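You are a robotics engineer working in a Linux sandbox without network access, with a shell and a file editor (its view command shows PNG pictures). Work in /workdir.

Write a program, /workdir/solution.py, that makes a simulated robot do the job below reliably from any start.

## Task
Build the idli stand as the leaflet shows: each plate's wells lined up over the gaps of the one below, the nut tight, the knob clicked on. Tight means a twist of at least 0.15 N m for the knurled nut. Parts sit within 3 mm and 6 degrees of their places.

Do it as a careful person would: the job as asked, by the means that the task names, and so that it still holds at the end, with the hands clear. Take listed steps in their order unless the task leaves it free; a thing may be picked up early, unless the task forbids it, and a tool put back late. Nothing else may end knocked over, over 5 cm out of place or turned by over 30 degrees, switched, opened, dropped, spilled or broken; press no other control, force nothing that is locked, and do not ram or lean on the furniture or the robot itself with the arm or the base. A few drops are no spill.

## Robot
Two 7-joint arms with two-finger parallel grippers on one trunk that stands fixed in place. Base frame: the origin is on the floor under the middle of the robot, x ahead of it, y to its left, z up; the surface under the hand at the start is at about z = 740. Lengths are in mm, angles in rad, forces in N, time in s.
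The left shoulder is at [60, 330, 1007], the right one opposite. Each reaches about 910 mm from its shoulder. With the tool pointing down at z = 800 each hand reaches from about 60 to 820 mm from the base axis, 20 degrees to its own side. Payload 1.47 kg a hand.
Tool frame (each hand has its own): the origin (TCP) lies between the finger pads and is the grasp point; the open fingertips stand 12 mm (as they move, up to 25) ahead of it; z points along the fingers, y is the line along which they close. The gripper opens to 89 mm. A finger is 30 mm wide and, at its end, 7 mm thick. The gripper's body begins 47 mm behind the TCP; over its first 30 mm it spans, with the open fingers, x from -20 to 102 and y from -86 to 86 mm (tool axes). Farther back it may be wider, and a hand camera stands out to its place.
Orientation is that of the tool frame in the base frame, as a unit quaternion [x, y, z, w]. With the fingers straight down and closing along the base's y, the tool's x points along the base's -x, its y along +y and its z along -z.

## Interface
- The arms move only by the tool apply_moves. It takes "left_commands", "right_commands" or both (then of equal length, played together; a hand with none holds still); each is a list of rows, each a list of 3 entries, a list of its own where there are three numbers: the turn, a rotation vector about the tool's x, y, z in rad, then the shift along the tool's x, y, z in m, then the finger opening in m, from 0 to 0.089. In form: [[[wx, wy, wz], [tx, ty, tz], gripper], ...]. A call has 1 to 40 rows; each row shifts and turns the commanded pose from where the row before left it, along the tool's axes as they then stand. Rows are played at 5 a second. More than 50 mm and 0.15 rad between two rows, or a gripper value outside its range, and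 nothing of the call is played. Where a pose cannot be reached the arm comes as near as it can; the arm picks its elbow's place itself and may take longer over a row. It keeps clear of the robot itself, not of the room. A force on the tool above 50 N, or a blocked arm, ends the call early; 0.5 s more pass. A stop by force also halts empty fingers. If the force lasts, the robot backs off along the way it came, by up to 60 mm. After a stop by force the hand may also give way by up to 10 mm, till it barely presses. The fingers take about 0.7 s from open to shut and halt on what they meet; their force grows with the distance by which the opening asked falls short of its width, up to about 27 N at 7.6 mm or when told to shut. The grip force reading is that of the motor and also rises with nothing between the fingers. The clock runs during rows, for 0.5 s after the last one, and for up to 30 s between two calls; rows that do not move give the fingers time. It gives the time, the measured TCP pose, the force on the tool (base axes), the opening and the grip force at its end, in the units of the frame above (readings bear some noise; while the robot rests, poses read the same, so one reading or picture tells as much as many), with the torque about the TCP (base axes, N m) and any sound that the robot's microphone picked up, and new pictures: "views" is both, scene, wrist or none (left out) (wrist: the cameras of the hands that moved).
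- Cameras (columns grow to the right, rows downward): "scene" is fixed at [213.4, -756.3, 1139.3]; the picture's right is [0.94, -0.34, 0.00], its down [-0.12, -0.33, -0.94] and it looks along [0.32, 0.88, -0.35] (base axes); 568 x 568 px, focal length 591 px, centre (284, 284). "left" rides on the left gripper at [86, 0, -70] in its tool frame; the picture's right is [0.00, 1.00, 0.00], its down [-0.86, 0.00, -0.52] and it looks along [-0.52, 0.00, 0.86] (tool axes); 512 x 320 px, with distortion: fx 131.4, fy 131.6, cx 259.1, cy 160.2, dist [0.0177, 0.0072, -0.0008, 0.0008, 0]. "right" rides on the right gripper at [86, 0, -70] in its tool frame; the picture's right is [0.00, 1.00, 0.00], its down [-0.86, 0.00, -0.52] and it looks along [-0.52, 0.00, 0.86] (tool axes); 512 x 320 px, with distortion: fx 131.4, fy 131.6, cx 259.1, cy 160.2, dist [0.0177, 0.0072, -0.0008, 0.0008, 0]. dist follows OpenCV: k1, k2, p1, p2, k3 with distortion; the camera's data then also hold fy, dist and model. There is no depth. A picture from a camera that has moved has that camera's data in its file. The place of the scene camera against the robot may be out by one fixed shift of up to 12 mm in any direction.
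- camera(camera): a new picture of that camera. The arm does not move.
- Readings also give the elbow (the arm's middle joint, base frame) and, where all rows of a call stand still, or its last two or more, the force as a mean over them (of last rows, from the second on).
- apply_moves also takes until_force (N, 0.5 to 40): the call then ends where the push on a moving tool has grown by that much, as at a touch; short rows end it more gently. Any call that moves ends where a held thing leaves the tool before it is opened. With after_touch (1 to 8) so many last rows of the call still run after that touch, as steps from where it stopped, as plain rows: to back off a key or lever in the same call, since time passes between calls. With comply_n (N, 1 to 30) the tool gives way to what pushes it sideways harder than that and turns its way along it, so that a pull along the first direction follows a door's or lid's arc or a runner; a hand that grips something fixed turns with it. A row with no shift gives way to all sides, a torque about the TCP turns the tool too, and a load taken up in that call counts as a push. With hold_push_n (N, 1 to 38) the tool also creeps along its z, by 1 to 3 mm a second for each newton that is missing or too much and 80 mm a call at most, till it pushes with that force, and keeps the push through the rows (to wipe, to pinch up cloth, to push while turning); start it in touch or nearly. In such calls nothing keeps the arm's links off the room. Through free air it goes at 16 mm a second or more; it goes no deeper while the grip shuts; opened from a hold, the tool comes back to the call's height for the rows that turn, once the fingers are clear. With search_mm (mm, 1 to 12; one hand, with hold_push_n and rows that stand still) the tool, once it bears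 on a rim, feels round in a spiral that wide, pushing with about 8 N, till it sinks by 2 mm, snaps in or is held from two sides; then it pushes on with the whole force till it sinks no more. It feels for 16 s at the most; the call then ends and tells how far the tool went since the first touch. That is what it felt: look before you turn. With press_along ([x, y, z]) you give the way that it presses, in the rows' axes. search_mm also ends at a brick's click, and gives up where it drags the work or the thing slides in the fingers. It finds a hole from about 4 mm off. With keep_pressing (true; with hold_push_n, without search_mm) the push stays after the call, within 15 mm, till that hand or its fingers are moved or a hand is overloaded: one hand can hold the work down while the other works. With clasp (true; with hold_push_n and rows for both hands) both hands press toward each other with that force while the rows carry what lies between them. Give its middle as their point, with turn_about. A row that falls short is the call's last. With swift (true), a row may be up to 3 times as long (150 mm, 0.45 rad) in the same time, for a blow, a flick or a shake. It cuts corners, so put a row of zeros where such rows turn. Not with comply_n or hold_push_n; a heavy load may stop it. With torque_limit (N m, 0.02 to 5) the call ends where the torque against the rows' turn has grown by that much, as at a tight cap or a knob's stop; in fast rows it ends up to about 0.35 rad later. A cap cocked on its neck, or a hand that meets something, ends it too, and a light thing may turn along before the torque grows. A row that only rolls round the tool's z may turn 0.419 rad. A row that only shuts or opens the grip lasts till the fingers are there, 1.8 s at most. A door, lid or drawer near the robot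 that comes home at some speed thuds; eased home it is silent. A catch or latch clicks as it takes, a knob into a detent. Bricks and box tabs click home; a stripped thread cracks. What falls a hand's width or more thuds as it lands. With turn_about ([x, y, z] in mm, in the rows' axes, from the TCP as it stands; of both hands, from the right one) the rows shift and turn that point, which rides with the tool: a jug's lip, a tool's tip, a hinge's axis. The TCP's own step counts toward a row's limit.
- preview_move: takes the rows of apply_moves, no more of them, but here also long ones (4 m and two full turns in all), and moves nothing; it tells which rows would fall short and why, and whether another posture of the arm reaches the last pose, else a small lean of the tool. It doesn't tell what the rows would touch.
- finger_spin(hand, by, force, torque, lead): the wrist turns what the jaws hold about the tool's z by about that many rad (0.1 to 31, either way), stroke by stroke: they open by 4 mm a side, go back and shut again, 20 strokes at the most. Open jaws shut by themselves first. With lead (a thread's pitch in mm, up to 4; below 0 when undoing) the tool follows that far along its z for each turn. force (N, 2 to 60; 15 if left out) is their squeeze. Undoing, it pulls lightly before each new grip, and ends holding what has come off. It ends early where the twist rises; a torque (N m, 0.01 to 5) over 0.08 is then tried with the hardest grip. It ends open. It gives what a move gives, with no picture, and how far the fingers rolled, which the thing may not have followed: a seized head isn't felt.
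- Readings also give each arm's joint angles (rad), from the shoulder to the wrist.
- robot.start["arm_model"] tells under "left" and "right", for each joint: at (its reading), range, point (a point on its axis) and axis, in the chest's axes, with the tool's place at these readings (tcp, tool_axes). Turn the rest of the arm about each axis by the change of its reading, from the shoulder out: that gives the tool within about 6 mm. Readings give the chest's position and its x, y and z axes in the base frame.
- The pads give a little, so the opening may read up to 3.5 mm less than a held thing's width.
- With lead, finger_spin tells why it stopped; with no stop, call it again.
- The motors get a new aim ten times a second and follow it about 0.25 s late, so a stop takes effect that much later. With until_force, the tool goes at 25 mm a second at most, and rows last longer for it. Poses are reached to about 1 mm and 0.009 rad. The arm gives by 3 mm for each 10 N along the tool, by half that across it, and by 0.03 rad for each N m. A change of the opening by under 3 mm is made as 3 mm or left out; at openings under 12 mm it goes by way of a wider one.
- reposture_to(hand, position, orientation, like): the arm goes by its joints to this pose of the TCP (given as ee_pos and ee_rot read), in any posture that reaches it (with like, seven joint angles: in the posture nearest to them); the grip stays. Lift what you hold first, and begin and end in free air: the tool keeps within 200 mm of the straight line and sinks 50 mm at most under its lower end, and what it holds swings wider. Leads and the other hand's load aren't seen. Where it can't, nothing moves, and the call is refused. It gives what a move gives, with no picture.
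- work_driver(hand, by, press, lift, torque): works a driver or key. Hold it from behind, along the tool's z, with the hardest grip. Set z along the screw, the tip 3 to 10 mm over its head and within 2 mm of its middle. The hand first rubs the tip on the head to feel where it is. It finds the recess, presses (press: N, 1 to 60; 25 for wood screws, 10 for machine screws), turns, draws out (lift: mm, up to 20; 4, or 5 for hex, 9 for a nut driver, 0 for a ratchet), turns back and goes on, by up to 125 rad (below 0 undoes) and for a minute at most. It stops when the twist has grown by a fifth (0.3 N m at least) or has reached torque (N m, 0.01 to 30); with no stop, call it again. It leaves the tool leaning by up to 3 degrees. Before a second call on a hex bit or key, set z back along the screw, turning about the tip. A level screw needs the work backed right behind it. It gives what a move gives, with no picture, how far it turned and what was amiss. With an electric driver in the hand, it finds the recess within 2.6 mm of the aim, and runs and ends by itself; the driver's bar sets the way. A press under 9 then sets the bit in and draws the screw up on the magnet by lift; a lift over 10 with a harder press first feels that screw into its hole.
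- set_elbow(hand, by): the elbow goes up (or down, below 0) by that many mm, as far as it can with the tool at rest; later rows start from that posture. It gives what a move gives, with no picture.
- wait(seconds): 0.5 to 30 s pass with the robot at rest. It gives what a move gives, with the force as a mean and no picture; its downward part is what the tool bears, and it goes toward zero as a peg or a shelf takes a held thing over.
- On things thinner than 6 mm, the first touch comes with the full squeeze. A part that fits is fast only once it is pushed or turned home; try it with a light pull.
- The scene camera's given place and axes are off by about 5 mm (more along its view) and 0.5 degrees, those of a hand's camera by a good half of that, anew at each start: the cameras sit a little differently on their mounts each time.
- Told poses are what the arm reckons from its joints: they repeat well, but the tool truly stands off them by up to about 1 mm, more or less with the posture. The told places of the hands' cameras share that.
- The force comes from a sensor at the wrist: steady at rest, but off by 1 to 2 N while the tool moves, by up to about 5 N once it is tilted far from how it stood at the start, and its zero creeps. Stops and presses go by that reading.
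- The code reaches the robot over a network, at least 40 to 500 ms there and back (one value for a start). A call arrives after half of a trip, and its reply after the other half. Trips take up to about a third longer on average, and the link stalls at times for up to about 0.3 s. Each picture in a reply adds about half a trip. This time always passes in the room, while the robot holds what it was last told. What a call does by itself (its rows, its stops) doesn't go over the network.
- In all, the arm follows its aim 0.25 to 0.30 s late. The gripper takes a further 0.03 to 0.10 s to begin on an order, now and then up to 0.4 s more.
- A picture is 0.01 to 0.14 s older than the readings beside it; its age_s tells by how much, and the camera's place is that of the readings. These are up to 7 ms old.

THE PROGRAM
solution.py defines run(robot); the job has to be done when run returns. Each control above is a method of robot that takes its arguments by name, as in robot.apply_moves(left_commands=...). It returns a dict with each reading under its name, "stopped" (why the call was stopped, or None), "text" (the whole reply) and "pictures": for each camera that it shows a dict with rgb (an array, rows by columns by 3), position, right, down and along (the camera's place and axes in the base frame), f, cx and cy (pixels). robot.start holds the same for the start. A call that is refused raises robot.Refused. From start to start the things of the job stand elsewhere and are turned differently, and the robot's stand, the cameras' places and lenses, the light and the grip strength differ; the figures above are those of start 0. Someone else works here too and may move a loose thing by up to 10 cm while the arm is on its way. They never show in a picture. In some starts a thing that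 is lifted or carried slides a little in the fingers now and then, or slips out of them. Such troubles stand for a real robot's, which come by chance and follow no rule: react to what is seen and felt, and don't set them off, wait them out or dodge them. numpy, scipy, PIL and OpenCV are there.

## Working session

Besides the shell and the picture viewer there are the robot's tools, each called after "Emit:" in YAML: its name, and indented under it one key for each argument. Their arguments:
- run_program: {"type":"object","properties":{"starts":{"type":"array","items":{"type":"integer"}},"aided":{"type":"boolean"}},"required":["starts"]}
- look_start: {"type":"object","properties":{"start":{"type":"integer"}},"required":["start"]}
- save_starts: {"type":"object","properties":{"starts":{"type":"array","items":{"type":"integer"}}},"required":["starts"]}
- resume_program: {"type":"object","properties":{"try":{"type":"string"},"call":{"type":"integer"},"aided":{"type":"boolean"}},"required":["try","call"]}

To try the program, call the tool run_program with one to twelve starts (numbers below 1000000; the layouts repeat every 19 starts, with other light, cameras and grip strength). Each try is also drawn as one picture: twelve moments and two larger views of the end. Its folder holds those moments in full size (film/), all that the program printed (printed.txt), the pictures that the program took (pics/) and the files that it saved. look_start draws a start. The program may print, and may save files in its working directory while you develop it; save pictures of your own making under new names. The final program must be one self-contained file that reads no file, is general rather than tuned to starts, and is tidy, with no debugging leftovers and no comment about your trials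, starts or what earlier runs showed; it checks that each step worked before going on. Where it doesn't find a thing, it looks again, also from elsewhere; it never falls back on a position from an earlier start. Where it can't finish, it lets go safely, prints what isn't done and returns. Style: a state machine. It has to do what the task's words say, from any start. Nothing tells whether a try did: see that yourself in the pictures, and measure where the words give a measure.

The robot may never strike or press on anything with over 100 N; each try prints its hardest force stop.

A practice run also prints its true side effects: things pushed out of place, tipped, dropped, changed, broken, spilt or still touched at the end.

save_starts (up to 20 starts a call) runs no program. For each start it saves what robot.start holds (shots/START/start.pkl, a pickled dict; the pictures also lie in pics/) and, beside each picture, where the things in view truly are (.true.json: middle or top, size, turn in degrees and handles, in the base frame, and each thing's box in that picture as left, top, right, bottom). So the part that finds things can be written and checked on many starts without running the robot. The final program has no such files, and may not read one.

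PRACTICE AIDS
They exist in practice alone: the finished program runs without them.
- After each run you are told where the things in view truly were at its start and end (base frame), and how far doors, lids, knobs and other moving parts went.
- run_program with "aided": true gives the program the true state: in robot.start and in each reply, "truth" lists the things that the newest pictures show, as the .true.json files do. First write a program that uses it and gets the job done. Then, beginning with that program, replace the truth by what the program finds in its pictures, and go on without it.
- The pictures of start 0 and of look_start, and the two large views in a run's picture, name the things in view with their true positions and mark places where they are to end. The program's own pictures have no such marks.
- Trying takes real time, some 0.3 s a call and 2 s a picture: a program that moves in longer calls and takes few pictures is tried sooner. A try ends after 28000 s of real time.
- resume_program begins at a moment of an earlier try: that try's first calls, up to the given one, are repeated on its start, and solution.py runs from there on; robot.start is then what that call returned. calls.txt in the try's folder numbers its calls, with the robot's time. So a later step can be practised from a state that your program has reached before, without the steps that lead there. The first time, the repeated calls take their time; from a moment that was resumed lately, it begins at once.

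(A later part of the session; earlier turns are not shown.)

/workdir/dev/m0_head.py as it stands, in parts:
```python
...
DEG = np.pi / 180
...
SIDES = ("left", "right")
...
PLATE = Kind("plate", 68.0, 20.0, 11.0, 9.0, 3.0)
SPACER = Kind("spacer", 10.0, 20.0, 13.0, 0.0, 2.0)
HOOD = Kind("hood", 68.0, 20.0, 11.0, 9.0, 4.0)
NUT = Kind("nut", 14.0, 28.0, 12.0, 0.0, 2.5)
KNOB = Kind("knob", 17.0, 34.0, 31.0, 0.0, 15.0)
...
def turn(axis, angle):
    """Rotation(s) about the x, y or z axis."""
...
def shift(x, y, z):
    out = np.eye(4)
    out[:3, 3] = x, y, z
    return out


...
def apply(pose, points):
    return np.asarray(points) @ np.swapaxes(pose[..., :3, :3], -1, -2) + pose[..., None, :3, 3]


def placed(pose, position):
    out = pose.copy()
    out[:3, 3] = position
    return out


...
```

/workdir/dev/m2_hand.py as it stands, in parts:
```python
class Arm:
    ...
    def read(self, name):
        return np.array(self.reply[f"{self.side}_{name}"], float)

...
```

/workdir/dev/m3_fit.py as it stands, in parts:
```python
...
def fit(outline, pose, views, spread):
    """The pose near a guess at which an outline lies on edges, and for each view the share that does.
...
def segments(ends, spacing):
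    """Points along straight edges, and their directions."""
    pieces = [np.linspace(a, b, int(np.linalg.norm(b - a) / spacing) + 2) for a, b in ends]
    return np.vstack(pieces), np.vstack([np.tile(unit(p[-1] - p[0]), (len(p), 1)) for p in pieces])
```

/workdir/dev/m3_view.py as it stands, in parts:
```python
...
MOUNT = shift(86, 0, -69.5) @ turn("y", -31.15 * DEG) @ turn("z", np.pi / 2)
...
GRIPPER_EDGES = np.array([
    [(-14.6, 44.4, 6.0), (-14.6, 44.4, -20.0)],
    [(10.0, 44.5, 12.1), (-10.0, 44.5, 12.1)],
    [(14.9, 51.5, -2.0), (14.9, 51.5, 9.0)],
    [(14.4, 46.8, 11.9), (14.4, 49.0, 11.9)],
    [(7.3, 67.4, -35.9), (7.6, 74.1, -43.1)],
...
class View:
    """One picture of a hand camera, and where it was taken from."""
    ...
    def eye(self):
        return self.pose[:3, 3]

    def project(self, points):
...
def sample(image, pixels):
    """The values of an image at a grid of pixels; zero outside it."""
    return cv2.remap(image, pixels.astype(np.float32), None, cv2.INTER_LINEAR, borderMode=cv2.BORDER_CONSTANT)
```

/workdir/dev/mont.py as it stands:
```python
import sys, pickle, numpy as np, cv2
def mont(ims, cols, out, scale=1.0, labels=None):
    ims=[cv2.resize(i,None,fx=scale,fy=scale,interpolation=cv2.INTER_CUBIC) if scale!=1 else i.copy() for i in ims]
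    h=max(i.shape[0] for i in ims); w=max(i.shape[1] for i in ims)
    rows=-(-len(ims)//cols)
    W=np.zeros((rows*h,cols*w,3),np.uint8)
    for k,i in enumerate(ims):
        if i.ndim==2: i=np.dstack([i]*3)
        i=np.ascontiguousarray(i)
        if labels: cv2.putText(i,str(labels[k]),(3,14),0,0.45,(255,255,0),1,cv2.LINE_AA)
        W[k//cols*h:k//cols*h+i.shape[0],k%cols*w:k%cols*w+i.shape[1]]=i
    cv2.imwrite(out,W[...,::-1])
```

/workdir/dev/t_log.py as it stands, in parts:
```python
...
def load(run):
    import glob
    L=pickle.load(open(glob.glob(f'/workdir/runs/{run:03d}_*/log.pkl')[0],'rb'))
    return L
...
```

Emit:
run_program:
  starts: [22,24,25,27,28,29,30,31,33,35,36,37]
  aided: true

```text
start 22: the program ran to its end; ended at 38 s after 22 calls; force stops 0; side effects: none; picture: runs/015_start22/film.png
truly, at the start (base frame, mm): idli stand foot middle [633.0, 64.0, 832.0], turned 90.0 degrees; idli plate middle [543.0, 411.0, 759.0], turned 100.0 degrees; brass spacer middle [714.0, 465.0, 755.0], turned -105.0 degrees; idli plate middle [543.0, 239.0, 759.0], turned 165.0 degrees; brass spacer middle [690.0, 184.0, 757.0], turned 35.0 degrees; idli plate middle [697.0, 325.0, 759.0], turned 130.0 degrees; brass spacer middle [745.0, 200.0, 759.0], turned 90.0 degrees; idli plate middle [542.0, -124.0, 759.0], turned -170.0 degrees; brass spacer middle [881.0, -223.0, 746.0], turned -89.0 degrees; idli plate middle [543.0, -296.0, 759.0], turned 115.0 degrees; brass spacer middle [683.0, -317.0, 755.0], turned -149.0 degrees; drip hood middle [697.0, -210.0, 759.0], turned 90.0 degrees; knurled nut middle [744.0, -85.0, 755.0], turned 90.0 degrees; black lifting knob middle [745.0, -335.0, 764.0], turned 90.0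 degrees; folded orange t-shirt middle [635.0, -744.0, 771.0], turned -89.0 degrees; plate board middle [620.0, 325.0, 749.0], turned -90.0 degrees
truly, at the end (base frame, mm): idli stand foot middle [633.0, 64.0, 832.0], turned 90.0 degrees; idli plate middle [543.0, 411.0, 759.0], turned 100.0 degrees; brass spacer middle [714.0, 465.0, 755.0], turned -105.0 degrees; idli plate middle [543.0, 239.0, 759.0], turned 165.0 degrees; brass spacer middle [690.0, 184.0, 757.0], turned 35.0 degrees; idli plate middle [697.0, 325.0, 759.0], turned 130.0 degrees; brass spacer middle [745.0, 200.0, 759.0], turned 90.0 degrees; idli plate middle [542.0, -124.0, 759.0], turned -170.0 degrees; brass spacer middle [881.0, -223.0, 746.0], turned -89.0 degrees; idli plate middle [543.0, -296.0, 759.0], turned 115.0 degrees; brass spacer middle [683.0, -317.0, 755.0], turned -149.0 degrees; drip hood middle [697.0, -210.0, 759.0], turned 90.0 degrees; knurled nut middle [744.0, -85.0, 755.0], turned 90.0 degrees; black lifting knob middle [745.0, -335.0, 764.0], turned 90.0 degrees; striped tea towel middle [166.0, 830.0, 987.0], its own corners [[307.0, 837.0, 862.0], [32.0, 843.0, 861.0], [32.0, 821.0, 870.0], [305.0, 825.0, 869.0]], 6% lying open; plate board middle [620.0, 325.0, 749.0], turned -90.0 degrees

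start 24: the program ran to its end; ended at 27 s after 16 calls; force stops 0; side effects: none; picture: runs/015_start24/film.png
truly, at the start (base frame, mm): idli stand foot middle [433.0, 101.0, 832.0], turned -86.0 degrees; idli plate middle [355.0, 547.0, 756.0], turned 40.0 degrees; brass spacer middle [501.0, 537.0, 755.0], turned 1.0 degrees; idli plate middle [343.0, 289.0, 759.0], turned 165.0 degrees; brass spacer middle [492.0, 334.0, 755.0], turned 105.0 degrees; idli plate middle [604.0, 441.0, 756.0], turned -87.0 degrees; brass spacer middle [477.0, 237.0, 758.0], turned 111.0 degrees; idli plate middle [343.0, -69.0, 759.0], turned -170.0 degrees; brass spacer middle [485.0, -30.0, 759.0], turned 90.0 degrees; idli plate middle [343.0, -241.0, 759.0], turned 115.0 degrees; brass spacer middle [596.0, -218.0, 746.0], turned 75.0 degrees; drip hood middle [497.0, -155.0, 759.0], turned 90.0 degrees; knurled nut middle [560.0, -27.0, 755.0], turned -142.0 degrees; black lifting knob middle [545.0, -280.0, 764.0], turned 90.0 degrees; plate board middle [420.0, 375.0, 749.0], turned -90.0 degrees; hood board middle [420.0, -155.0, 749.0], turned -90.0 degrees
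truly, at the end (base frame, mm): idli stand foot middle [433.0, 101.0, 832.0], turned -86.0 degrees; idli plate middle [355.0, 547.0, 756.0], turned 40.0 degrees; brass spacer middle [501.0, 537.0, 755.0], turned 1.0 degrees; idli plate middle [343.0, 289.0, 759.0], turned 165.0 degrees; brass spacer middle [492.0, 334.0, 755.0], turned 105.0 degrees; idli plate middle [604.0, 441.0, 756.0], turned -87.0 degrees; brass spacer middle [477.0, 237.0, 758.0], turned 111.0 degrees; idli plate middle [343.0, -69.0, 759.0], turned -170.0 degrees; brass spacer middle [485.0, -30.0, 759.0], turned 90.0 degrees; idli plate middle [343.0, -241.0, 759.0], turned 115.0 degrees; brass spacer middle [596.0, -218.0, 746.0], turned 75.0 degrees; drip hood middle [497.0, -155.0, 759.0], turned 90.0 degrees; knurled nut middle [560.0, -27.0, 755.0], turned -142.0 degrees; black lifting knob middle [545.0, -280.0, 764.0], turned 90.0 degrees; plate board middle [420.0, 375.0, 749.0], turned -90.0 degrees; folded orange t-shirt middle [435.0, -695.0, 771.0], turned -89.0 degrees

start 25: the program ran to its end; ended at 26 s after 18 calls; force stops 0; side effects: none; picture: runs/015_start25/film.png
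truly, at the start (base frame, mm): idli stand foot middle [542.0, 146.0, 832.0], turned 87.0 degrees; idli plate middle [404.0, 566.0, 758.0], turned 9.0 degrees; brass spacer middle [573.0, 585.0, 755.0], turned 9.0 degrees; idli plate middle [443.0, 339.0, 759.0], turned 165.0 degrees; brass spacer middle [608.0, 293.0, 755.0], turned -41.0 degrees; idli plate middle [597.0, 425.0, 759.0], turned 130.0 degrees; brass spacer middle [645.0, 300.0, 759.0], turned 90.0 degrees; idli plate middle [437.0, -17.0, 759.0], turned -171.0 degrees; brass spacer middle [638.0, 32.0, 755.0], turned 44.0 degrees; idli plate middle [434.0, -189.0, 759.0], turned 114.0 degrees; brass spacer middle [575.0, -230.0, 759.0], turned 89.0 degrees; drip hood middle [589.0, -106.0, 759.0], turned 89.0 degrees; knurled nut middle [705.0, -140.0, 746.0], turned -15.0 degrees; black lifting knob middle [685.0, -236.0, 755.0], turned 102.0 degrees; hood board middle [512.0, -104.0, 749.0], turned -91.0 degrees; plate board middle [520.0, 425.0, 749.0], turned -90.0 degrees
truly, at the end (base frame, mm): idli stand foot middle [542.0, 146.0, 832.0], turned 87.0 degrees; idli plate middle [404.0, 566.0, 758.0], turned 9.0 degrees; brass spacer middle [573.0, 585.0, 755.0], turned 9.0 degrees; idli plate middle [443.0, 339.0, 759.0], turned 165.0 degrees; brass spacer middle [608.0, 293.0, 755.0], turned -41.0 degrees; idli plate middle [597.0, 425.0, 759.0], turned 130.0 degrees; brass spacer middle [645.0, 300.0, 759.0], turned 90.0 degrees; idli plate middle [437.0, -17.0, 759.0], turned -171.0 degrees; brass spacer middle [638.0, 32.0, 755.0], turned 44.0 degrees; idli plate middle [434.0, -189.0, 759.0], turned 114.0 degrees; brass spacer middle [575.0, -230.0, 759.0], turned 89.0 degrees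; drip hood middle [589.0, -106.0, 759.0], turned 89.0 degrees; knurled nut middle [705.0, -140.0, 746.0], turned -15.0 degrees; black lifting knob middle [685.0, -236.0, 755.0], turned 102.0 degrees; plate board middle [520.0, 425.0, 749.0], turned -90.0 degrees; folded orange t-shirt middle [535.0, -644.0, 771.0], turned -89.0 degrees

start 27: the program ran to its end; ended at 28 s after 18 calls; force stops 0; side effects: none; picture: runs/015_start27/film.png
truly, at the start (base frame, mm): idli stand foot middle [599.0, 114.0, 832.0], turned -94.0 degrees; idli plate middle [446.0, 481.0, 759.0], turned -104.0 degrees; brass spacer middle [667.0, 537.0, 755.0], turned -131.0 degrees; idli plate middle [493.0, 289.0, 759.0], turned 165.0 degrees; brass spacer middle [635.0, 250.0, 759.0], turned 90.0 degrees; idli plate middle [647.0, 375.0, 759.0], turned 130.0 degrees; brass spacer middle [695.0, 250.0, 759.0], turned 90.0 degrees; idli plate middle [493.0, -69.0, 759.0], turned -170.0 degrees; brass spacer middle [635.0, -30.0, 759.0], turned 90.0 degrees; idli plate middle [493.0, -241.0, 759.0], turned 115.0 degrees; brass spacer middle [651.0, -279.0, 758.0], turned 36.0 degrees; drip hood middle [647.0, -155.0, 759.0], turned 90.0 degrees; knurled nut middle [691.0, -18.0, 755.0], turned 121.0 degrees; black lifting knob middle [802.0, -284.0, 755.0], turned 176.0 degrees; hood board middle [570.0, -155.0, 749.0], turned -90.0 degrees; plate board middle [570.0, 375.0, 749.0], turned -90.0 degrees
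truly, at the end (base frame, mm): idli stand foot middle [599.0, 114.0, 832.0], turned -94.0 degrees; idli plate middle [446.0, 481.0, 759.0], turned -104.0 degrees; brass spacer middle [667.0, 537.0, 755.0], turned -131.0 degrees; idli plate middle [493.0, 289.0, 759.0], turned 165.0 degrees; brass spacer middle [635.0, 250.0, 759.0], turned 90.0 degrees; idli plate middle [647.0, 375.0, 759.0], turned 130.0 degrees; brass spacer middle [695.0, 250.0, 759.0], turned 90.0 degrees; idli plate middle [493.0, -69.0, 759.0], turned -170.0 degrees; brass spacer middle [635.0, -30.0, 759.0], turned 90.0 degrees; idli plate middle [493.0, -241.0, 759.0], turned 115.0 degrees; brass spacer middle [651.0, -279.0, 758.0], turned 36.0 degrees; drip hood middle [647.0, -155.0, 759.0], turned 90.0 degrees; knurled nut middle [691.0, -18.0, 755.0], turned 121.0 degrees; black lifting knob middle [802.0, -284.0, 755.0], turned 176.0 degrees; plate board middle [570.0, 375.0, 749.0], turned -90.0 degrees; folded orange t-shirt middle [585.0, -695.0, 771.0], turned -89.0 degrees

start 28: the program ran to its end; ended at 23 s after 16 calls; force stops 0; side effects: none; picture: runs/015_start28/film.png
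truly, at the start (base frame, mm): idli stand foot middle [440.0, 66.0, 832.0], turned -9.0 degrees; idli plate middle [393.0, 411.0, 759.0], turned 100.0 degrees; brass spacer middle [620.0, 496.0, 751.0], turned -15.0 degrees; idli plate middle [393.0, 239.0, 759.0], turned 165.0 degrees; brass spacer middle [548.0, 192.0, 758.0], turned -150.0 degrees; idli plate middle [547.0, 325.0, 759.0], turned 130.0 degrees; brass spacer middle [595.0, 200.0, 759.0], turned 90.0 degrees; idli plate middle [391.0, -114.0, 759.0], turned -172.0 degrees; brass spacer middle [534.0, -80.0, 759.0], turned 88.0 degrees; idli plate middle [386.0, -286.0, 759.0], turned 113.0 degrees; brass spacer middle [526.0, -330.0, 759.0], turned 88.0 degrees; drip hood middle [542.0, -205.0, 759.0], turned 88.0 degrees; knurled nut middle [743.0, -261.0, 746.0], turned -148.0 degrees; black lifting knob middle [600.0, -335.0, 764.0], turned 106.0 degrees; hood board middle [465.0, -203.0, 749.0], turned -92.0 degrees; plate board middle [470.0, 325.0, 749.0], turned -90.0 degrees
truly, at the end (base frame, mm): idli stand foot middle [440.0, 66.0, 832.0], turned -9.0 degrees; idli plate middle [393.0, 411.0, 759.0], turned 100.0 degrees; brass spacer middle [620.0, 496.0, 751.0], turned -15.0 degrees; idli plate middle [393.0, 239.0, 759.0], turned 165.0 degrees; brass spacer middle [548.0, 192.0, 758.0], turned -150.0 degrees; idli plate middle [547.0, 325.0, 759.0], turned 130.0 degrees; brass spacer middle [595.0, 200.0, 759.0], turned 90.0 degrees; idli plate middle [391.0, -114.0, 759.0], turned -172.0 degrees; brass spacer middle [534.0, -80.0, 759.0], turned 88.0 degrees; idli plate middle [386.0, -286.0, 759.0], turned 113.0 degrees; brass spacer middle [526.0, -330.0, 759.0], turned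 88.0 degrees; drip hood middle [542.0, -205.0, 759.0], turned 88.0 degrees; knurled nut middle [743.0, -261.0, 746.0], turned -148.0 degrees; black lifting knob middle [600.0, -335.0, 764.0], turned 106.0 degrees; plate board middle [470.0, 325.0, 749.0], turned -90.0 degrees; folded orange t-shirt middle [485.0, -744.0, 771.0], turned -89.0 degrees

start 29: the program ran to its end; ended at 24 s after 15 calls; force stops 0; side effects: none; picture: runs/015_start29/film.png
truly, at the start (base frame, mm): idli stand foot middle [661.0, 5.0, 832.0], turned -10.0 degrees; idli plate middle [500.0, 374.0, 759.0], turned 174.0 degrees; brass spacer middle [627.0, 408.0, 755.0], turned -118.0 degrees; idli plate middle [543.0, 189.0, 759.0], turned 165.0 degrees; brass spacer middle [685.0, 150.0, 759.0], turned 90.0 degrees; idli plate middle [697.0, 275.0, 759.0], turned 130.0 degrees; brass spacer middle [761.0, 146.0, 757.0], turned 94.0 degrees; idli plate middle [543.0, -169.0, 759.0], turned -170.0 degrees; brass spacer middle [685.0, -130.0, 759.0], turned 90.0 degrees; idli plate middle [543.0, -341.0, 759.0], turned 115.0 degrees; brass spacer middle [685.0, -380.0, 759.0], turned 90.0 degrees; drip hood middle [697.0, -255.0, 759.0], turned 90.0 degrees; knurled nut middle [849.0, -344.0, 746.0], turned -110.0 degrees; black lifting knob middle [737.0, -373.0, 764.0], turned 42.0 degrees; plate board middle [620.0, 275.0, 749.0], turned -90.0 degrees; hood board middle [620.0, -255.0, 749.0], turned -90.0 degrees
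truly, at the end (base frame, mm): idli stand foot middle [661.0, 5.0, 832.0], turned -10.0 degrees; idli plate middle [500.0, 374.0, 759.0], turned 174.0 degrees; brass spacer middle [627.0, 408.0, 755.0], turned -118.0 degrees; idli plate middle [543.0, 189.0, 759.0], turned 165.0 degrees; brass spacer middle [685.0, 150.0, 759.0], turned 90.0 degrees; idli plate middle [697.0, 275.0, 759.0], turned 130.0 degrees; brass spacer middle [761.0, 146.0, 757.0], turned 94.0 degrees; idli plate middle [543.0, -169.0, 759.0], turned -170.0 degrees; brass spacer middle [685.0, -130.0, 759.0], turned 90.0 degrees; idli plate middle [543.0, -341.0, 759.0], turned 115.0 degrees; brass spacer middle [685.0, -380.0, 759.0], turned 90.0 degrees; drip hood middle [697.0, -255.0, 759.0], turned 90.0 degrees; knurled nut middle [849.0, -344.0, 746.0], turned -110.0 degrees; black lifting knob middle [737.0, -373.0, 764.0], turned 42.0 degrees; striped tea towel middle [166.0, 780.0, 987.0], its own corners [[307.0, 787.0, 862.0], [32.0, 793.0, 861.0], [32.0, 771.0, 870.0], [305.0, 775.0, 869.0]], 6% lying open; plate board middle [620.0, 275.0, 749.0], turned -90.0 degrees

start 30: the program ran to its end; ended at 39 s after 23 calls; force stops 0; side effects: none; picture: runs/015_start30/film.png
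truly, at the start (base frame, mm): idli stand foot middle [615.0, 106.0, 832.0], turned -99.0 degrees; idli plate middle [543.0, 461.0, 759.0], turned 100.0 degrees; brass spacer middle [730.0, 509.0, 755.0], turned 94.0 degrees; idli plate middle [543.0, 289.0, 759.0], turned 165.0 degrees; brass spacer middle [685.0, 250.0, 759.0], turned 90.0 degrees; idli plate middle [697.0, 375.0, 759.0], turned 130.0 degrees; brass spacer middle [745.0, 250.0, 759.0], turned 90.0 degrees; idli plate middle [537.0, -71.0, 759.0], turned -173.0 degrees; brass spacer middle [882.0, -191.0, 746.0], turned 142.0 degrees; idli plate middle [528.0, -243.0, 759.0], turned 112.0 degrees; brass spacer middle [795.0, -275.0, 746.0], turned 115.0 degrees; drip hood middle [687.0, -166.0, 759.0], turned 87.0 degrees; knurled nut middle [741.0, -43.0, 755.0], turned 87.0 degrees; black lifting knob middle [728.0, -293.0, 764.0], turned 87.0 degrees; plate board middle [620.0, 375.0, 749.0], turned -90.0 degrees; folded orange t-shirt middle [635.0, -695.0, 771.0], turned -89.0 degrees
truly, at the end (base frame, mm): idli stand foot middle [615.0, 106.0, 832.0], turned -99.0 degrees; idli plate middle [543.0, 461.0, 759.0], turned 100.0 degrees; brass spacer middle [730.0, 509.0, 755.0], turned 94.0 degrees; idli plate middle [543.0, 289.0, 759.0], turned 165.0 degrees; brass spacer middle [685.0, 250.0, 759.0], turned 90.0 degrees; idli plate middle [697.0, 375.0, 759.0], turned 130.0 degrees; brass spacer middle [745.0, 250.0, 759.0], turned 90.0 degrees; idli plate middle [537.0, -71.0, 759.0], turned -173.0 degrees; brass spacer middle [882.0, -191.0, 746.0], turned 142.0 degrees; idli plate middle [528.0, -243.0, 759.0], turned 112.0 degrees; brass spacer middle [795.0, -275.0, 746.0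], turned 115.0 degrees; drip hood middle [687.0, -166.0, 759.0], turned 87.0 degrees; knurled nut middle [741.0, -43.0, 755.0], turned 87.0 degrees; black lifting knob middle [728.0, -293.0, 764.0], turned 87.0 degrees; plate board middle [620.0, 375.0, 749.0], turned -90.0 degrees; folded orange t-shirt middle [635.0, -695.0, 771.0], turned -89.0 degrees

start 31: the program ran to its end; ended at 26 s after 17 calls; force stops 0; side effects: none; picture: runs/015_start31/film.png
truly, at the start (base frame, mm): idli stand foot middle [515.0, 114.0, 832.0], turned -75.0 degrees; idli plate middle [393.0, 461.0, 759.0], turned 100.0 degrees; brass spacer middle [577.0, 520.0, 755.0], turned 30.0 degrees; idli plate middle [346.0, 203.0, 756.0], turned 100.0 degrees; brass spacer middle [553.0, 233.0, 755.0], turned 161.0 degrees; idli plate middle [547.0, 375.0, 759.0], turned 130.0 degrees; brass spacer middle [595.0, 250.0, 759.0], turned 90.0 degrees; idli plate middle [393.0, -69.0, 759.0], turned -170.0 degrees; brass spacer middle [535.0, -30.0, 759.0], turned 90.0 degrees; idli plate middle [393.0, -241.0, 759.0], turned 115.0 degrees; brass spacer middle [535.0, -280.0, 759.0], turned 90.0 degrees; drip hood middle [547.0, -155.0, 759.0], turned 90.0 degrees; knurled nut middle [595.0, -30.0, 755.0], turned 90.0 degrees; black lifting knob middle [595.0, -280.0, 764.0], turned 90.0 degrees; hood board middle [470.0, -155.0, 749.0], turned -90.0 degrees; plate board middle [470.0, 375.0, 749.0], turned -90.0 degrees
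truly, at the end (base frame, mm): idli stand foot middle [515.0, 114.0, 832.0], turned -75.0 degrees; idli plate middle [393.0, 461.0, 759.0], turned 100.0 degrees; brass spacer middle [577.0, 520.0, 755.0], turned 30.0 degrees; idli plate middle [346.0, 203.0, 756.0], turned 100.0 degrees; brass spacer middle [553.0, 233.0, 755.0], turned 161.0 degrees; idli plate middle [547.0, 375.0, 759.0], turned 130.0 degrees; brass spacer middle [595.0, 250.0, 759.0], turned 90.0 degrees; idli plate middle [393.0, -69.0, 759.0], turned -170.0 degrees; brass spacer middle [535.0, -30.0, 759.0], turned 90.0 degrees; idli plate middle [393.0, -241.0, 759.0], turned 115.0 degrees; brass spacer middle [535.0, -280.0, 759.0], turned 90.0 degrees; drip hood middle [547.0, -155.0, 759.0], turned 90.0 degrees; knurled nut middle [595.0, -30.0, 755.0], turned 90.0 degrees; black lifting knob middle [595.0, -280.0, 764.0], turned 90.0 degrees; plate board middle [470.0, 375.0, 749.0], turned -90.0 degrees; folded orange t-shirt middle [485.0, -694.0, 771.0], turned -89.0 degrees

start 33: the program ran to its end; ended at 24 s after 16 calls; force stops 0; side effects: none; picture: runs/015_start33/film.png
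truly, at the start (base frame, mm): idli stand foot middle [643.0, 165.0, 832.0], turned -88.0 degrees; idli plate middle [490.0, 574.0, 759.0], turned -80.0 degrees; brass spacer middle [633.0, 583.0, 755.0], turned -17.0 degrees; idli plate middle [543.0, 339.0, 759.0], turned 165.0 degrees; brass spacer middle [687.0, 282.0, 755.0], turned 118.0 degrees; idli plate middle [697.0, 425.0, 759.0], turned 130.0 degrees; brass spacer middle [745.0, 300.0, 759.0], turned 90.0 degrees; idli plate middle [528.0, -20.0, 759.0], turned -169.0 degrees; brass spacer middle [670.0, 20.0, 759.0], turned 91.0 degrees; idli plate middle [530.0, -192.0, 759.0], turned 116.0 degrees; brass spacer middle [672.0, -230.0, 759.0], turned 91.0 degrees; drip hood middle [683.0, -105.0, 759.0], turned 91.0 degrees; knurled nut middle [730.0, 21.0, 755.0], turned 91.0 degrees; black lifting knob middle [798.0, -215.0, 755.0], turned -180.0 degrees; plate board middle [620.0, 425.0, 749.0], turned -90.0 degrees; hood board middle [606.0, -105.0, 749.0], turned -89.0 degrees
truly, at the end (base frame, mm): idli stand foot middle [643.0, 165.0, 832.0], turned -88.0 degrees; idli plate middle [490.0, 574.0, 759.0], turned -80.0 degrees; brass spacer middle [633.0, 583.0, 755.0], turned -17.0 degrees; idli plate middle [543.0, 339.0, 759.0], turned 165.0 degrees; brass spacer middle [687.0, 282.0, 755.0], turned 118.0 degrees; idli plate middle [697.0, 425.0, 759.0], turned 130.0 degrees; brass spacer middle [745.0, 300.0, 759.0], turned 90.0 degrees; idli plate middle [528.0, -20.0, 759.0], turned -169.0 degrees; brass spacer middle [670.0, 20.0, 759.0], turned 91.0 degrees; idli plate middle [530.0, -192.0, 759.0], turned 116.0 degrees; brass spacer middle [672.0, -230.0, 759.0], turned 91.0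 degrees; drip hood middle [683.0, -105.0, 759.0], turned 91.0 degrees; knurled nut middle [730.0, 21.0, 755.0], turned 91.0 degrees; black lifting knob middle [798.0, -215.0, 755.0], turned -180.0 degrees; plate board middle [620.0, 425.0, 749.0], turned -90.0 degrees; folded orange t-shirt middle [635.0, -644.0, 771.0], turned -89.0 degrees

start 35: the program ran to its end; ended at 26 s after 17 calls; force stops 0; side effects: none; picture: runs/015_start35/film.png
truly, at the start (base frame, mm): idli stand foot middle [523.0, 111.0, 832.0], turned -174.0 degrees; idli plate middle [385.0, 427.0, 759.0], turned -25.0 degrees; brass spacer middle [591.0, 552.0, 749.0], turned 21.0 degrees; idli plate middle [347.0, 209.0, 755.0], turned -1.0 degrees; brass spacer middle [562.0, 318.0, 755.0], turned 10.0 degrees; idli plate middle [637.0, 424.0, 757.0], turned 4.0 degrees; brass spacer middle [517.0, 295.0, 755.0], turned -122.0 degrees; idli plate middle [393.0, -69.0, 759.0], turned -170.0 degrees; brass spacer middle [535.0, -30.0, 759.0], turned 90.0 degrees; idli plate middle [380.0, -253.0, 759.0], turned 94.0 degrees; brass spacer middle [535.0, -280.0, 759.0], turned 90.0 degrees; drip hood middle [547.0, -155.0, 759.0], turned 90.0 degrees; knurled nut middle [702.0, -223.0, 746.0], turned -59.0 degrees; black lifting knob middle [595.0, -280.0, 764.0], turned 90.0 degrees; hood board middle [470.0, -155.0, 749.0], turned -90.0 degrees; plate board middle [470.0, 375.0, 749.0], turned -90.0 degrees
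truly, at the end (base frame, mm): idli stand foot middle [523.0, 111.0, 832.0], turned -174.0 degrees; idli plate middle [385.0, 427.0, 759.0], turned -25.0 degrees; brass spacer middle [591.0, 552.0, 749.0], turned 21.0 degrees; idli plate middle [347.0, 209.0, 755.0], turned -1.0 degrees; brass spacer middle [562.0, 318.0, 755.0], turned 10.0 degrees; idli plate middle [637.0, 424.0, 757.0], turned 4.0 degrees; brass spacer middle [517.0, 295.0, 755.0], turned -122.0 degrees; idli plate middle [393.0, -69.0, 759.0], turned -170.0 degrees; brass spacer middle [535.0, -30.0, 759.0], turned 90.0 degrees; idli plate middle [380.0, -253.0, 759.0], turned 94.0 degrees; brass spacer middle [535.0, -280.0, 759.0], turned 90.0 degrees; drip hood middle [547.0, -155.0, 759.0], turned 90.0 degrees; knurled nut middle [702.0, -223.0, 746.0], turned -59.0 degrees; black lifting knob middle [595.0, -280.0, 764.0], turned 90.0 degrees; plate board middle [470.0, 375.0, 749.0], turned -90.0 degrees; folded orange t-shirt middle [485.0, -695.0, 771.0], turned -89.0 degrees

start 36: the program ran to its end; ended at 26 s after 17 calls; force stops 0; side effects: none; picture: runs/015_start36/film.png
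truly, at the start (base frame, mm): idli stand foot middle [433.0, 112.0, 832.0], turned -10.0 degrees; idli plate middle [343.0, 461.0, 759.0], turned 100.0 degrees; brass spacer middle [548.0, 556.0, 749.0], turned -168.0 degrees; idli plate middle [313.0, 289.0, 759.0], turned 0.0 degrees; brass spacer middle [485.0, 250.0, 759.0], turned 90.0 degrees; idli plate middle [517.0, 421.0, 759.0], turned 174.0 degrees; brass spacer middle [545.0, 250.0, 759.0], turned 90.0 degrees; idli plate middle [343.0, -69.0, 759.0], turned -170.0 degrees; brass spacer middle [485.0, -30.0, 759.0], turned 90.0 degrees; idli plate middle [343.0, -241.0, 759.0], turned 115.0 degrees; brass spacer middle [484.0, -263.0, 757.0], turned 153.0 degrees; drip hood middle [497.0, -155.0, 759.0], turned 90.0 degrees; knurled nut middle [717.0, -166.0, 746.0], turned 91.0 degrees; black lifting knob middle [545.0, -280.0, 764.0], turned 90.0 degrees; hood board middle [420.0, -155.0, 749.0], turned -90.0 degrees; plate board middle [420.0, 375.0, 749.0], turned -90.0 degrees
truly, at the end (base frame, mm): idli stand foot middle [433.0, 112.0, 832.0], turned -10.0 degrees; idli plate middle [343.0, 461.0, 759.0], turned 100.0 degrees; brass spacer middle [548.0, 556.0, 749.0], turned -168.0 degrees; idli plate middle [313.0, 289.0, 759.0], turned 0.0 degrees; brass spacer middle [485.0, 250.0, 759.0], turned 90.0 degrees; idli plate middle [517.0, 421.0, 759.0], turned 174.0 degrees; brass spacer middle [545.0, 250.0, 759.0], turned 90.0 degrees; idli plate middle [343.0, -69.0, 759.0], turned -170.0 degrees; brass spacer middle [485.0, -30.0, 759.0], turned 90.0 degrees; idli plate middle [343.0, -241.0, 759.0], turned 115.0 degrees; brass spacer middle [484.0, -263.0, 757.0], turned 153.0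 degrees; drip hood middle [497.0, -155.0, 759.0], turned 90.0 degrees; knurled nut middle [717.0, -166.0, 746.0], turned 91.0 degrees; black lifting knob middle [545.0, -280.0, 764.0], turned 90.0 degrees; plate board middle [420.0, 375.0, 749.0], turned -90.0 degrees; folded orange t-shirt middle [435.0, -695.0, 771.0], turned -89.0 degrees

start 37: the program ran to its end; ended at 26 s after 15 calls; force stops 0; side effects: none; picture: runs/015_start37/film.png
truly, at the start (base frame, mm): idli stand foot middle [489.0, 4.0, 832.0], turned 106.0 degrees; idli plate middle [341.0, 424.0, 757.0], turned 89.0 degrees; brass spacer middle [574.0, 407.0, 755.0], turned 27.0 degrees; idli plate middle [393.0, 189.0, 759.0], turned 165.0 degrees; brass spacer middle [535.0, 150.0, 759.0], turned 90.0 degrees; idli plate middle [547.0, 275.0, 759.0], turned 130.0 degrees; brass spacer middle [577.0, 148.0, 755.0], turned -137.0 degrees; idli plate middle [393.0, -169.0, 759.0], turned -170.0 degrees; brass spacer middle [535.0, -130.0, 759.0], turned 90.0 degrees; idli plate middle [393.0, -341.0, 759.0], turned 115.0 degrees; brass spacer middle [549.0, -369.0, 755.0], turned 92.0 degrees; drip hood middle [547.0, -255.0, 759.0], turned 90.0 degrees; knurled nut middle [595.0, -130.0, 755.0], turned 90.0 degrees; black lifting knob middle [595.0, -380.0, 764.0], turned 90.0 degrees; plate board middle [470.0, 275.0, 749.0], turned -90.0 degrees; hood board middle [470.0, -255.0, 749.0], turned -90.0 degrees
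truly, at the end (base frame, mm): idli stand foot middle [489.0, 4.0, 832.0], turned 106.0 degrees; idli plate middle [341.0, 424.0, 757.0], turned 89.0 degrees; brass spacer middle [574.0, 407.0, 755.0], turned 27.0 degrees; idli plate middle [393.0, 189.0, 759.0], turned 165.0 degrees; brass spacer middle [535.0, 150.0, 759.0], turned 90.0 degrees; idli plate middle [547.0, 275.0, 759.0], turned 130.0 degrees; brass spacer middle [577.0, 148.0, 755.0], turned -137.0 degrees; idli plate middle [393.0, -169.0, 759.0], turned -170.0 degrees; brass spacer middle [535.0, -130.0, 759.0], turned 90.0 degrees; idli plate middle [393.0, -341.0, 759.0], turned 115.0 degrees; brass spacer middle [549.0, -369.0, 755.0], turned 92.0 degrees; drip hood middle [547.0, -255.0, 759.0], turned 90.0 degrees; knurled nut middle [595.0, -130.0, 755.0], turned 90.0 degrees; black lifting knob middle [595.0, -380.0, 764.0], turned 90.0 degrees; plate board middle [470.0, 275.0, 749.0], turned -90.0 degrees; hood board middle [470.0, -255.0, 749.0], turned -90.0 degrees
```

```bash
cd /workdir; ls -l --time-style=full-iso runs/015_*/log.pkl | awk '{print $7,$9}' | sort
```

```text
01:59:20.123520543 runs/015_start25/log.pkl
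01:59:20.992903658 runs/015_start33/log.pkl
01:59:22.368812249 runs/015_start28/log.pkl
01:59:22.662154636 runs/015_start27/log.pkl
02:00:04.205384620 runs/015_start31/log.pkl
02:00:11.279281559 runs/015_start24/log.pkl
02:00:19.907566558 runs/015_start30/log.pkl
02:00:21.091496142 runs/015_start22/log.pkl
02:00:37.294243716 runs/015_start29/log.pkl
02:00:37.351171351 runs/015_start37/log.pkl
02:00:37.694188852 runs/015_start36/log.pkl
02:00:40.065051675 runs/015_start35/log.pkl
```

```bash
cd /workdir/dev; cat > t_lib.py <<'E'
import sys,glob,pickle,time,os
from mont import mont
for f in ('m0_head','m1_arm','m3_view','m3_fit','m3_find','m4_plan'):
    if os.path.exists(f+'.py'): exec(compile(open(f+'.py').read(),f+'.py','exec'))
np.set_printoptions(precision=2,suppress=True,linewidth=190)
KN={'idli plate':PLATE,'brass spacer':SPACER,'drip hood':HOOD,'knurled nut':NUT,'black lifting knob':KNOB}
def tpose(t):
    k=KN[t['name']]; h=k.length+k.hang
    return shift(*t['centre'])@turn('z',(t['yaw']-30)*DEG)@shift(0,0,k.hang-h/2)
def loadrun(run,start=None):
    return pickle.load(open(glob.glob(f'/workdir/runs/{run:03d}_start{"*" if start is None else start}/log.pkl')[0],'rb'))
def starts(run): return sorted(int(p.split('start')[-1]) for p in glob.glob(f'/workdir/runs/{run:03d}_start*') if os.path.exists(p+'/log.pkl'))
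def mkview(e,c,mount):
    p=dict(e['pictures'][c]); p['rgb']=cv2.imdecode(p['rgb'],1)
    C=np.eye(4); C[:3,:3]=Rotation.from_matrix(np.transpose([p[a] for a in ('right','down','along')])).as_matrix()
    v=View(p,placed(C@np.linalg.inv(MOUNT),e[c+'_ee_pos']),mount,e[c+'_opening']); v.e=e; v.side=c; v.raw=p['rgb']; return v
def calib(L,c):
    vs=[mkview(e,c,MOUNT) for e in L if c in e.get('pictures',{}) and e.get(c+'_opening',0)>88][:4]
    for v in vs: v.pose=MOUNT; v.open[2:-2,2:-2]=1
    o=segments(apply(np.linalg.inv(MOUNT),np.vstack([GRIPPER_EDGES,GRIPPER_EDGES*[1,-1,1]])),1.0)
    d,s=fit(lambda e:o,MOUNT,vs,[1.8,1.8,3.6,.004,.004,.004]); return MOUNT@np.linalg.inv(d)@MOUNT
def allviews(L,mounts=None):
    M=mounts or {c:calib(L,c) for c in SIDES}
    return [mkview(e,c,M[c]) for e in L for c in e.get('pictures',{}) if c!='scene' and c+'_ee_pos' in e]
def alltruth(L):
    out={}
    for e in L:
        for t in e.get('truth') or []: out[(t['name'],tuple(np.round(np.array(t['centre'])/15)))]=t
    return list(out.values())
def zoom(v,pts,centre,half,k,gamma=0.7):
    c=np.round(v.project(np.array([centre],float))[0]).astype(int)
    im=cv2.getRectSubPix(v.raw,(2*half,2*half),(float(c[0])-0.5,float(c[1])-0.5)); im=(255*(im/255.)**gamma).astype(np.uint8)
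    im=cv2.resize(im,None,fx=k,fy=k,interpolation=cv2.INTER_CUBIC)
    for p in (v.project(pts) if len(pts) else []):
        q=np.round((p-c+half+0.5)*k-0.5).astype(int)
        if (q>=0).all() and (q<2*half*k).all(): im[q[1],q[0]]=(255,0,0)
    return im
E
python3 - <<'E'
exec(open('t_lib.py').read())
X,Y=np.meshgrid(np.arange(1000,200,-2.5),np.arange(780,-520,-2.5),indexing='ij'); G=np.stack([X,Y,0*X+757],-1)
ims=[]
for s,idx in ((30,(2,3,5,6)),(35,(2,4,5,7))):
    V=allviews(loadrun(15,s))
    for i in idx:
        v=V[i]; uv=v.project(G); ims.append((sample(v.rgb,uv)*sample(v.open,uv)[...,None]).astype(np.uint8))
mont(ims,2,'/tmp/a.png',1.2)
E
```

```text
Traceback (most recent call last):
  File "<stdin>", line 1, in <module>
  File "<string>", line 4, in <module>
  File "m4_plan.py", line 45, in <module>
    class Pick:
  File "m4_plan.py", line 46, in Pick
    arm: Arm
         ^^^
NameError: name 'Arm' is not defined
```

View /tmp/a.png

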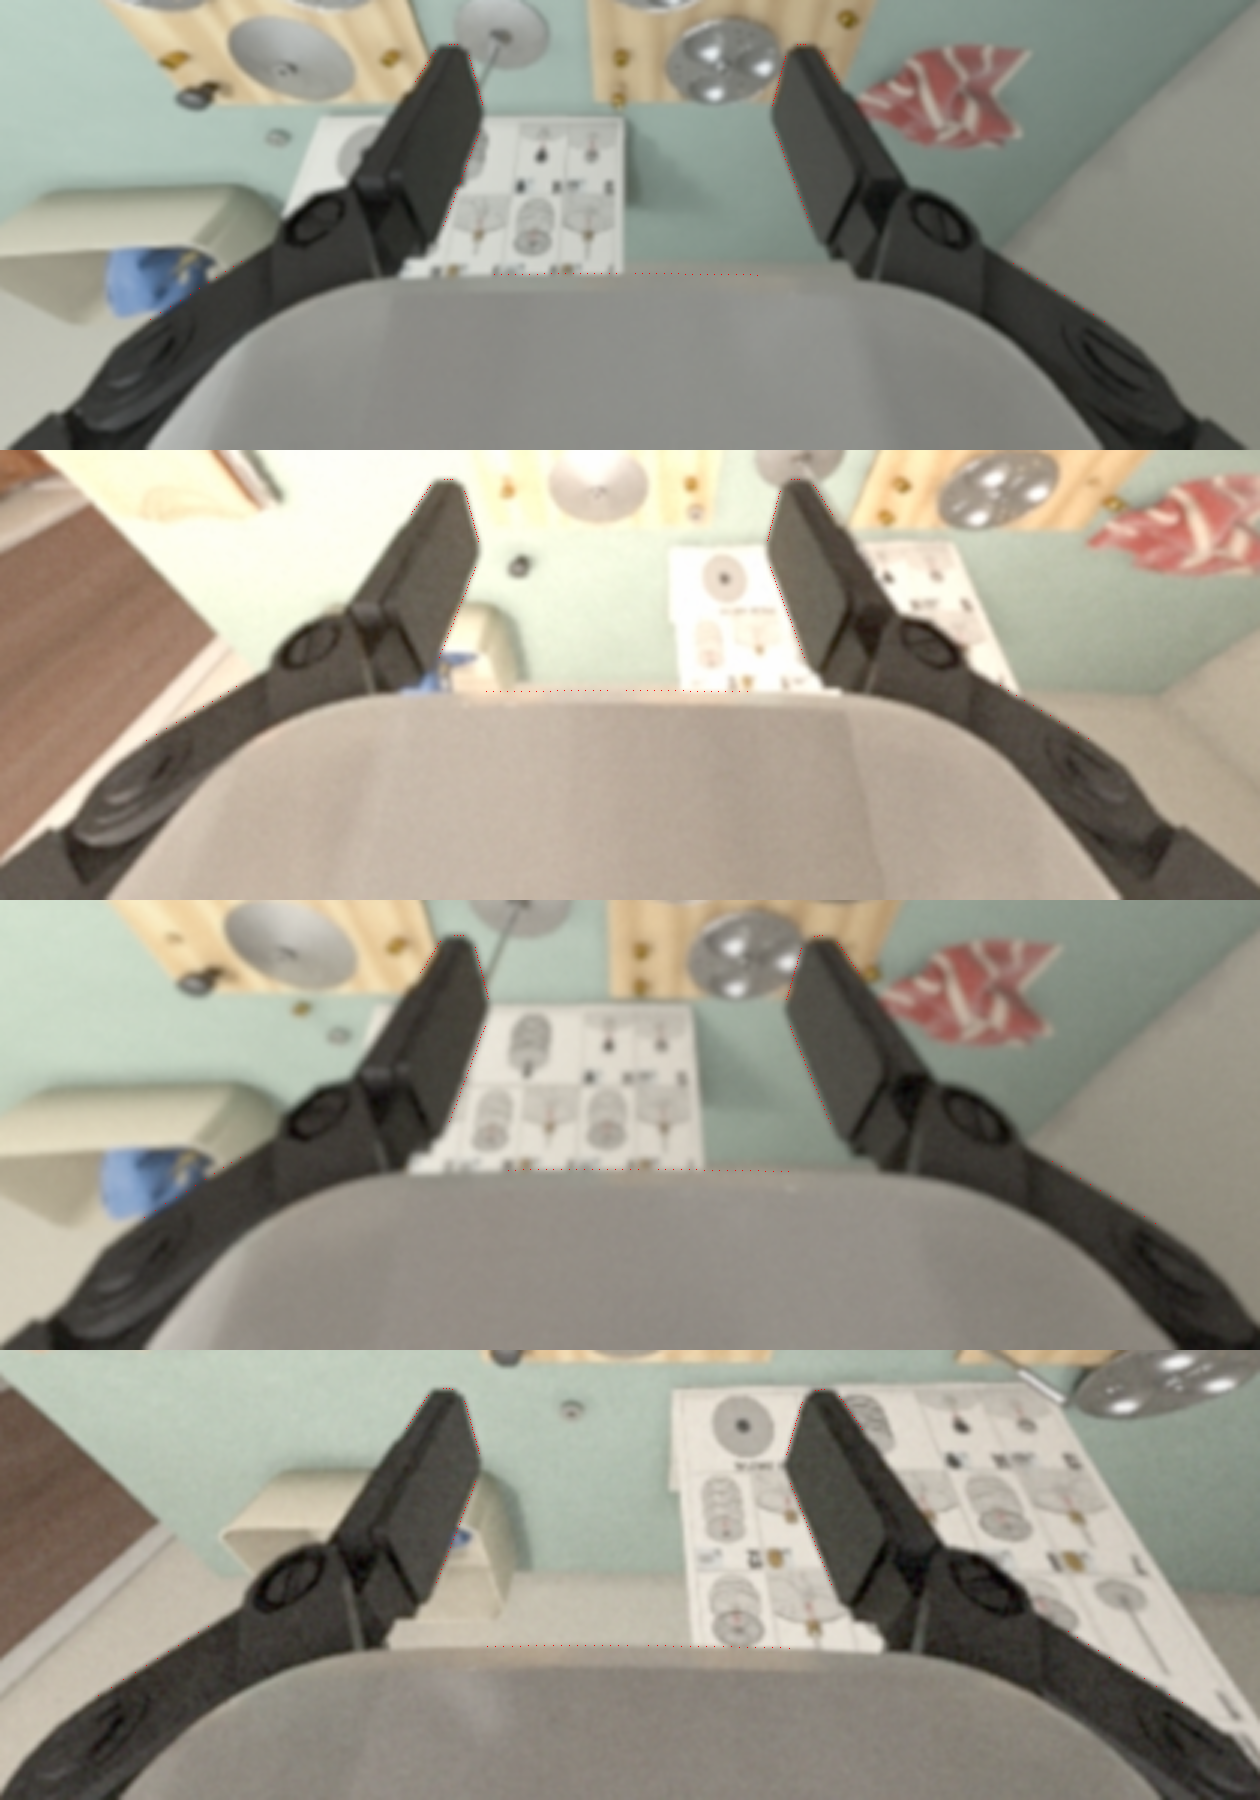

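```bash
cd /workdir/dev; sed -i "s/'m3_fit','m3_find','m4_plan'/'m3_fit','m2_hand','m3_find','m4_plan'/" t_lib.py
python3 - <<'E'
exec(open('t_lib.py').read())
X,Y=np.meshgrid(np.arange(1000,200,-2.5),np.arange(780,-520,-2.5),indexing='ij'); G=np.stack([X,Y,0*X+757],-1)
ims=[]
for s,idx in ((30,(2,3,5,6)),(35,(2,4,5,7))):
    V=allviews(loadrun(15,s))
    for i in idx:
        v=V[i]; uv=v.project(G); ims.append((sample(v.rgb,uv)*sample(v.open,uv)[...,None]).astype(np.uint8))
mont(ims,2,'/tmp/a.png',1.2)
E
```

```text
(no output)
```

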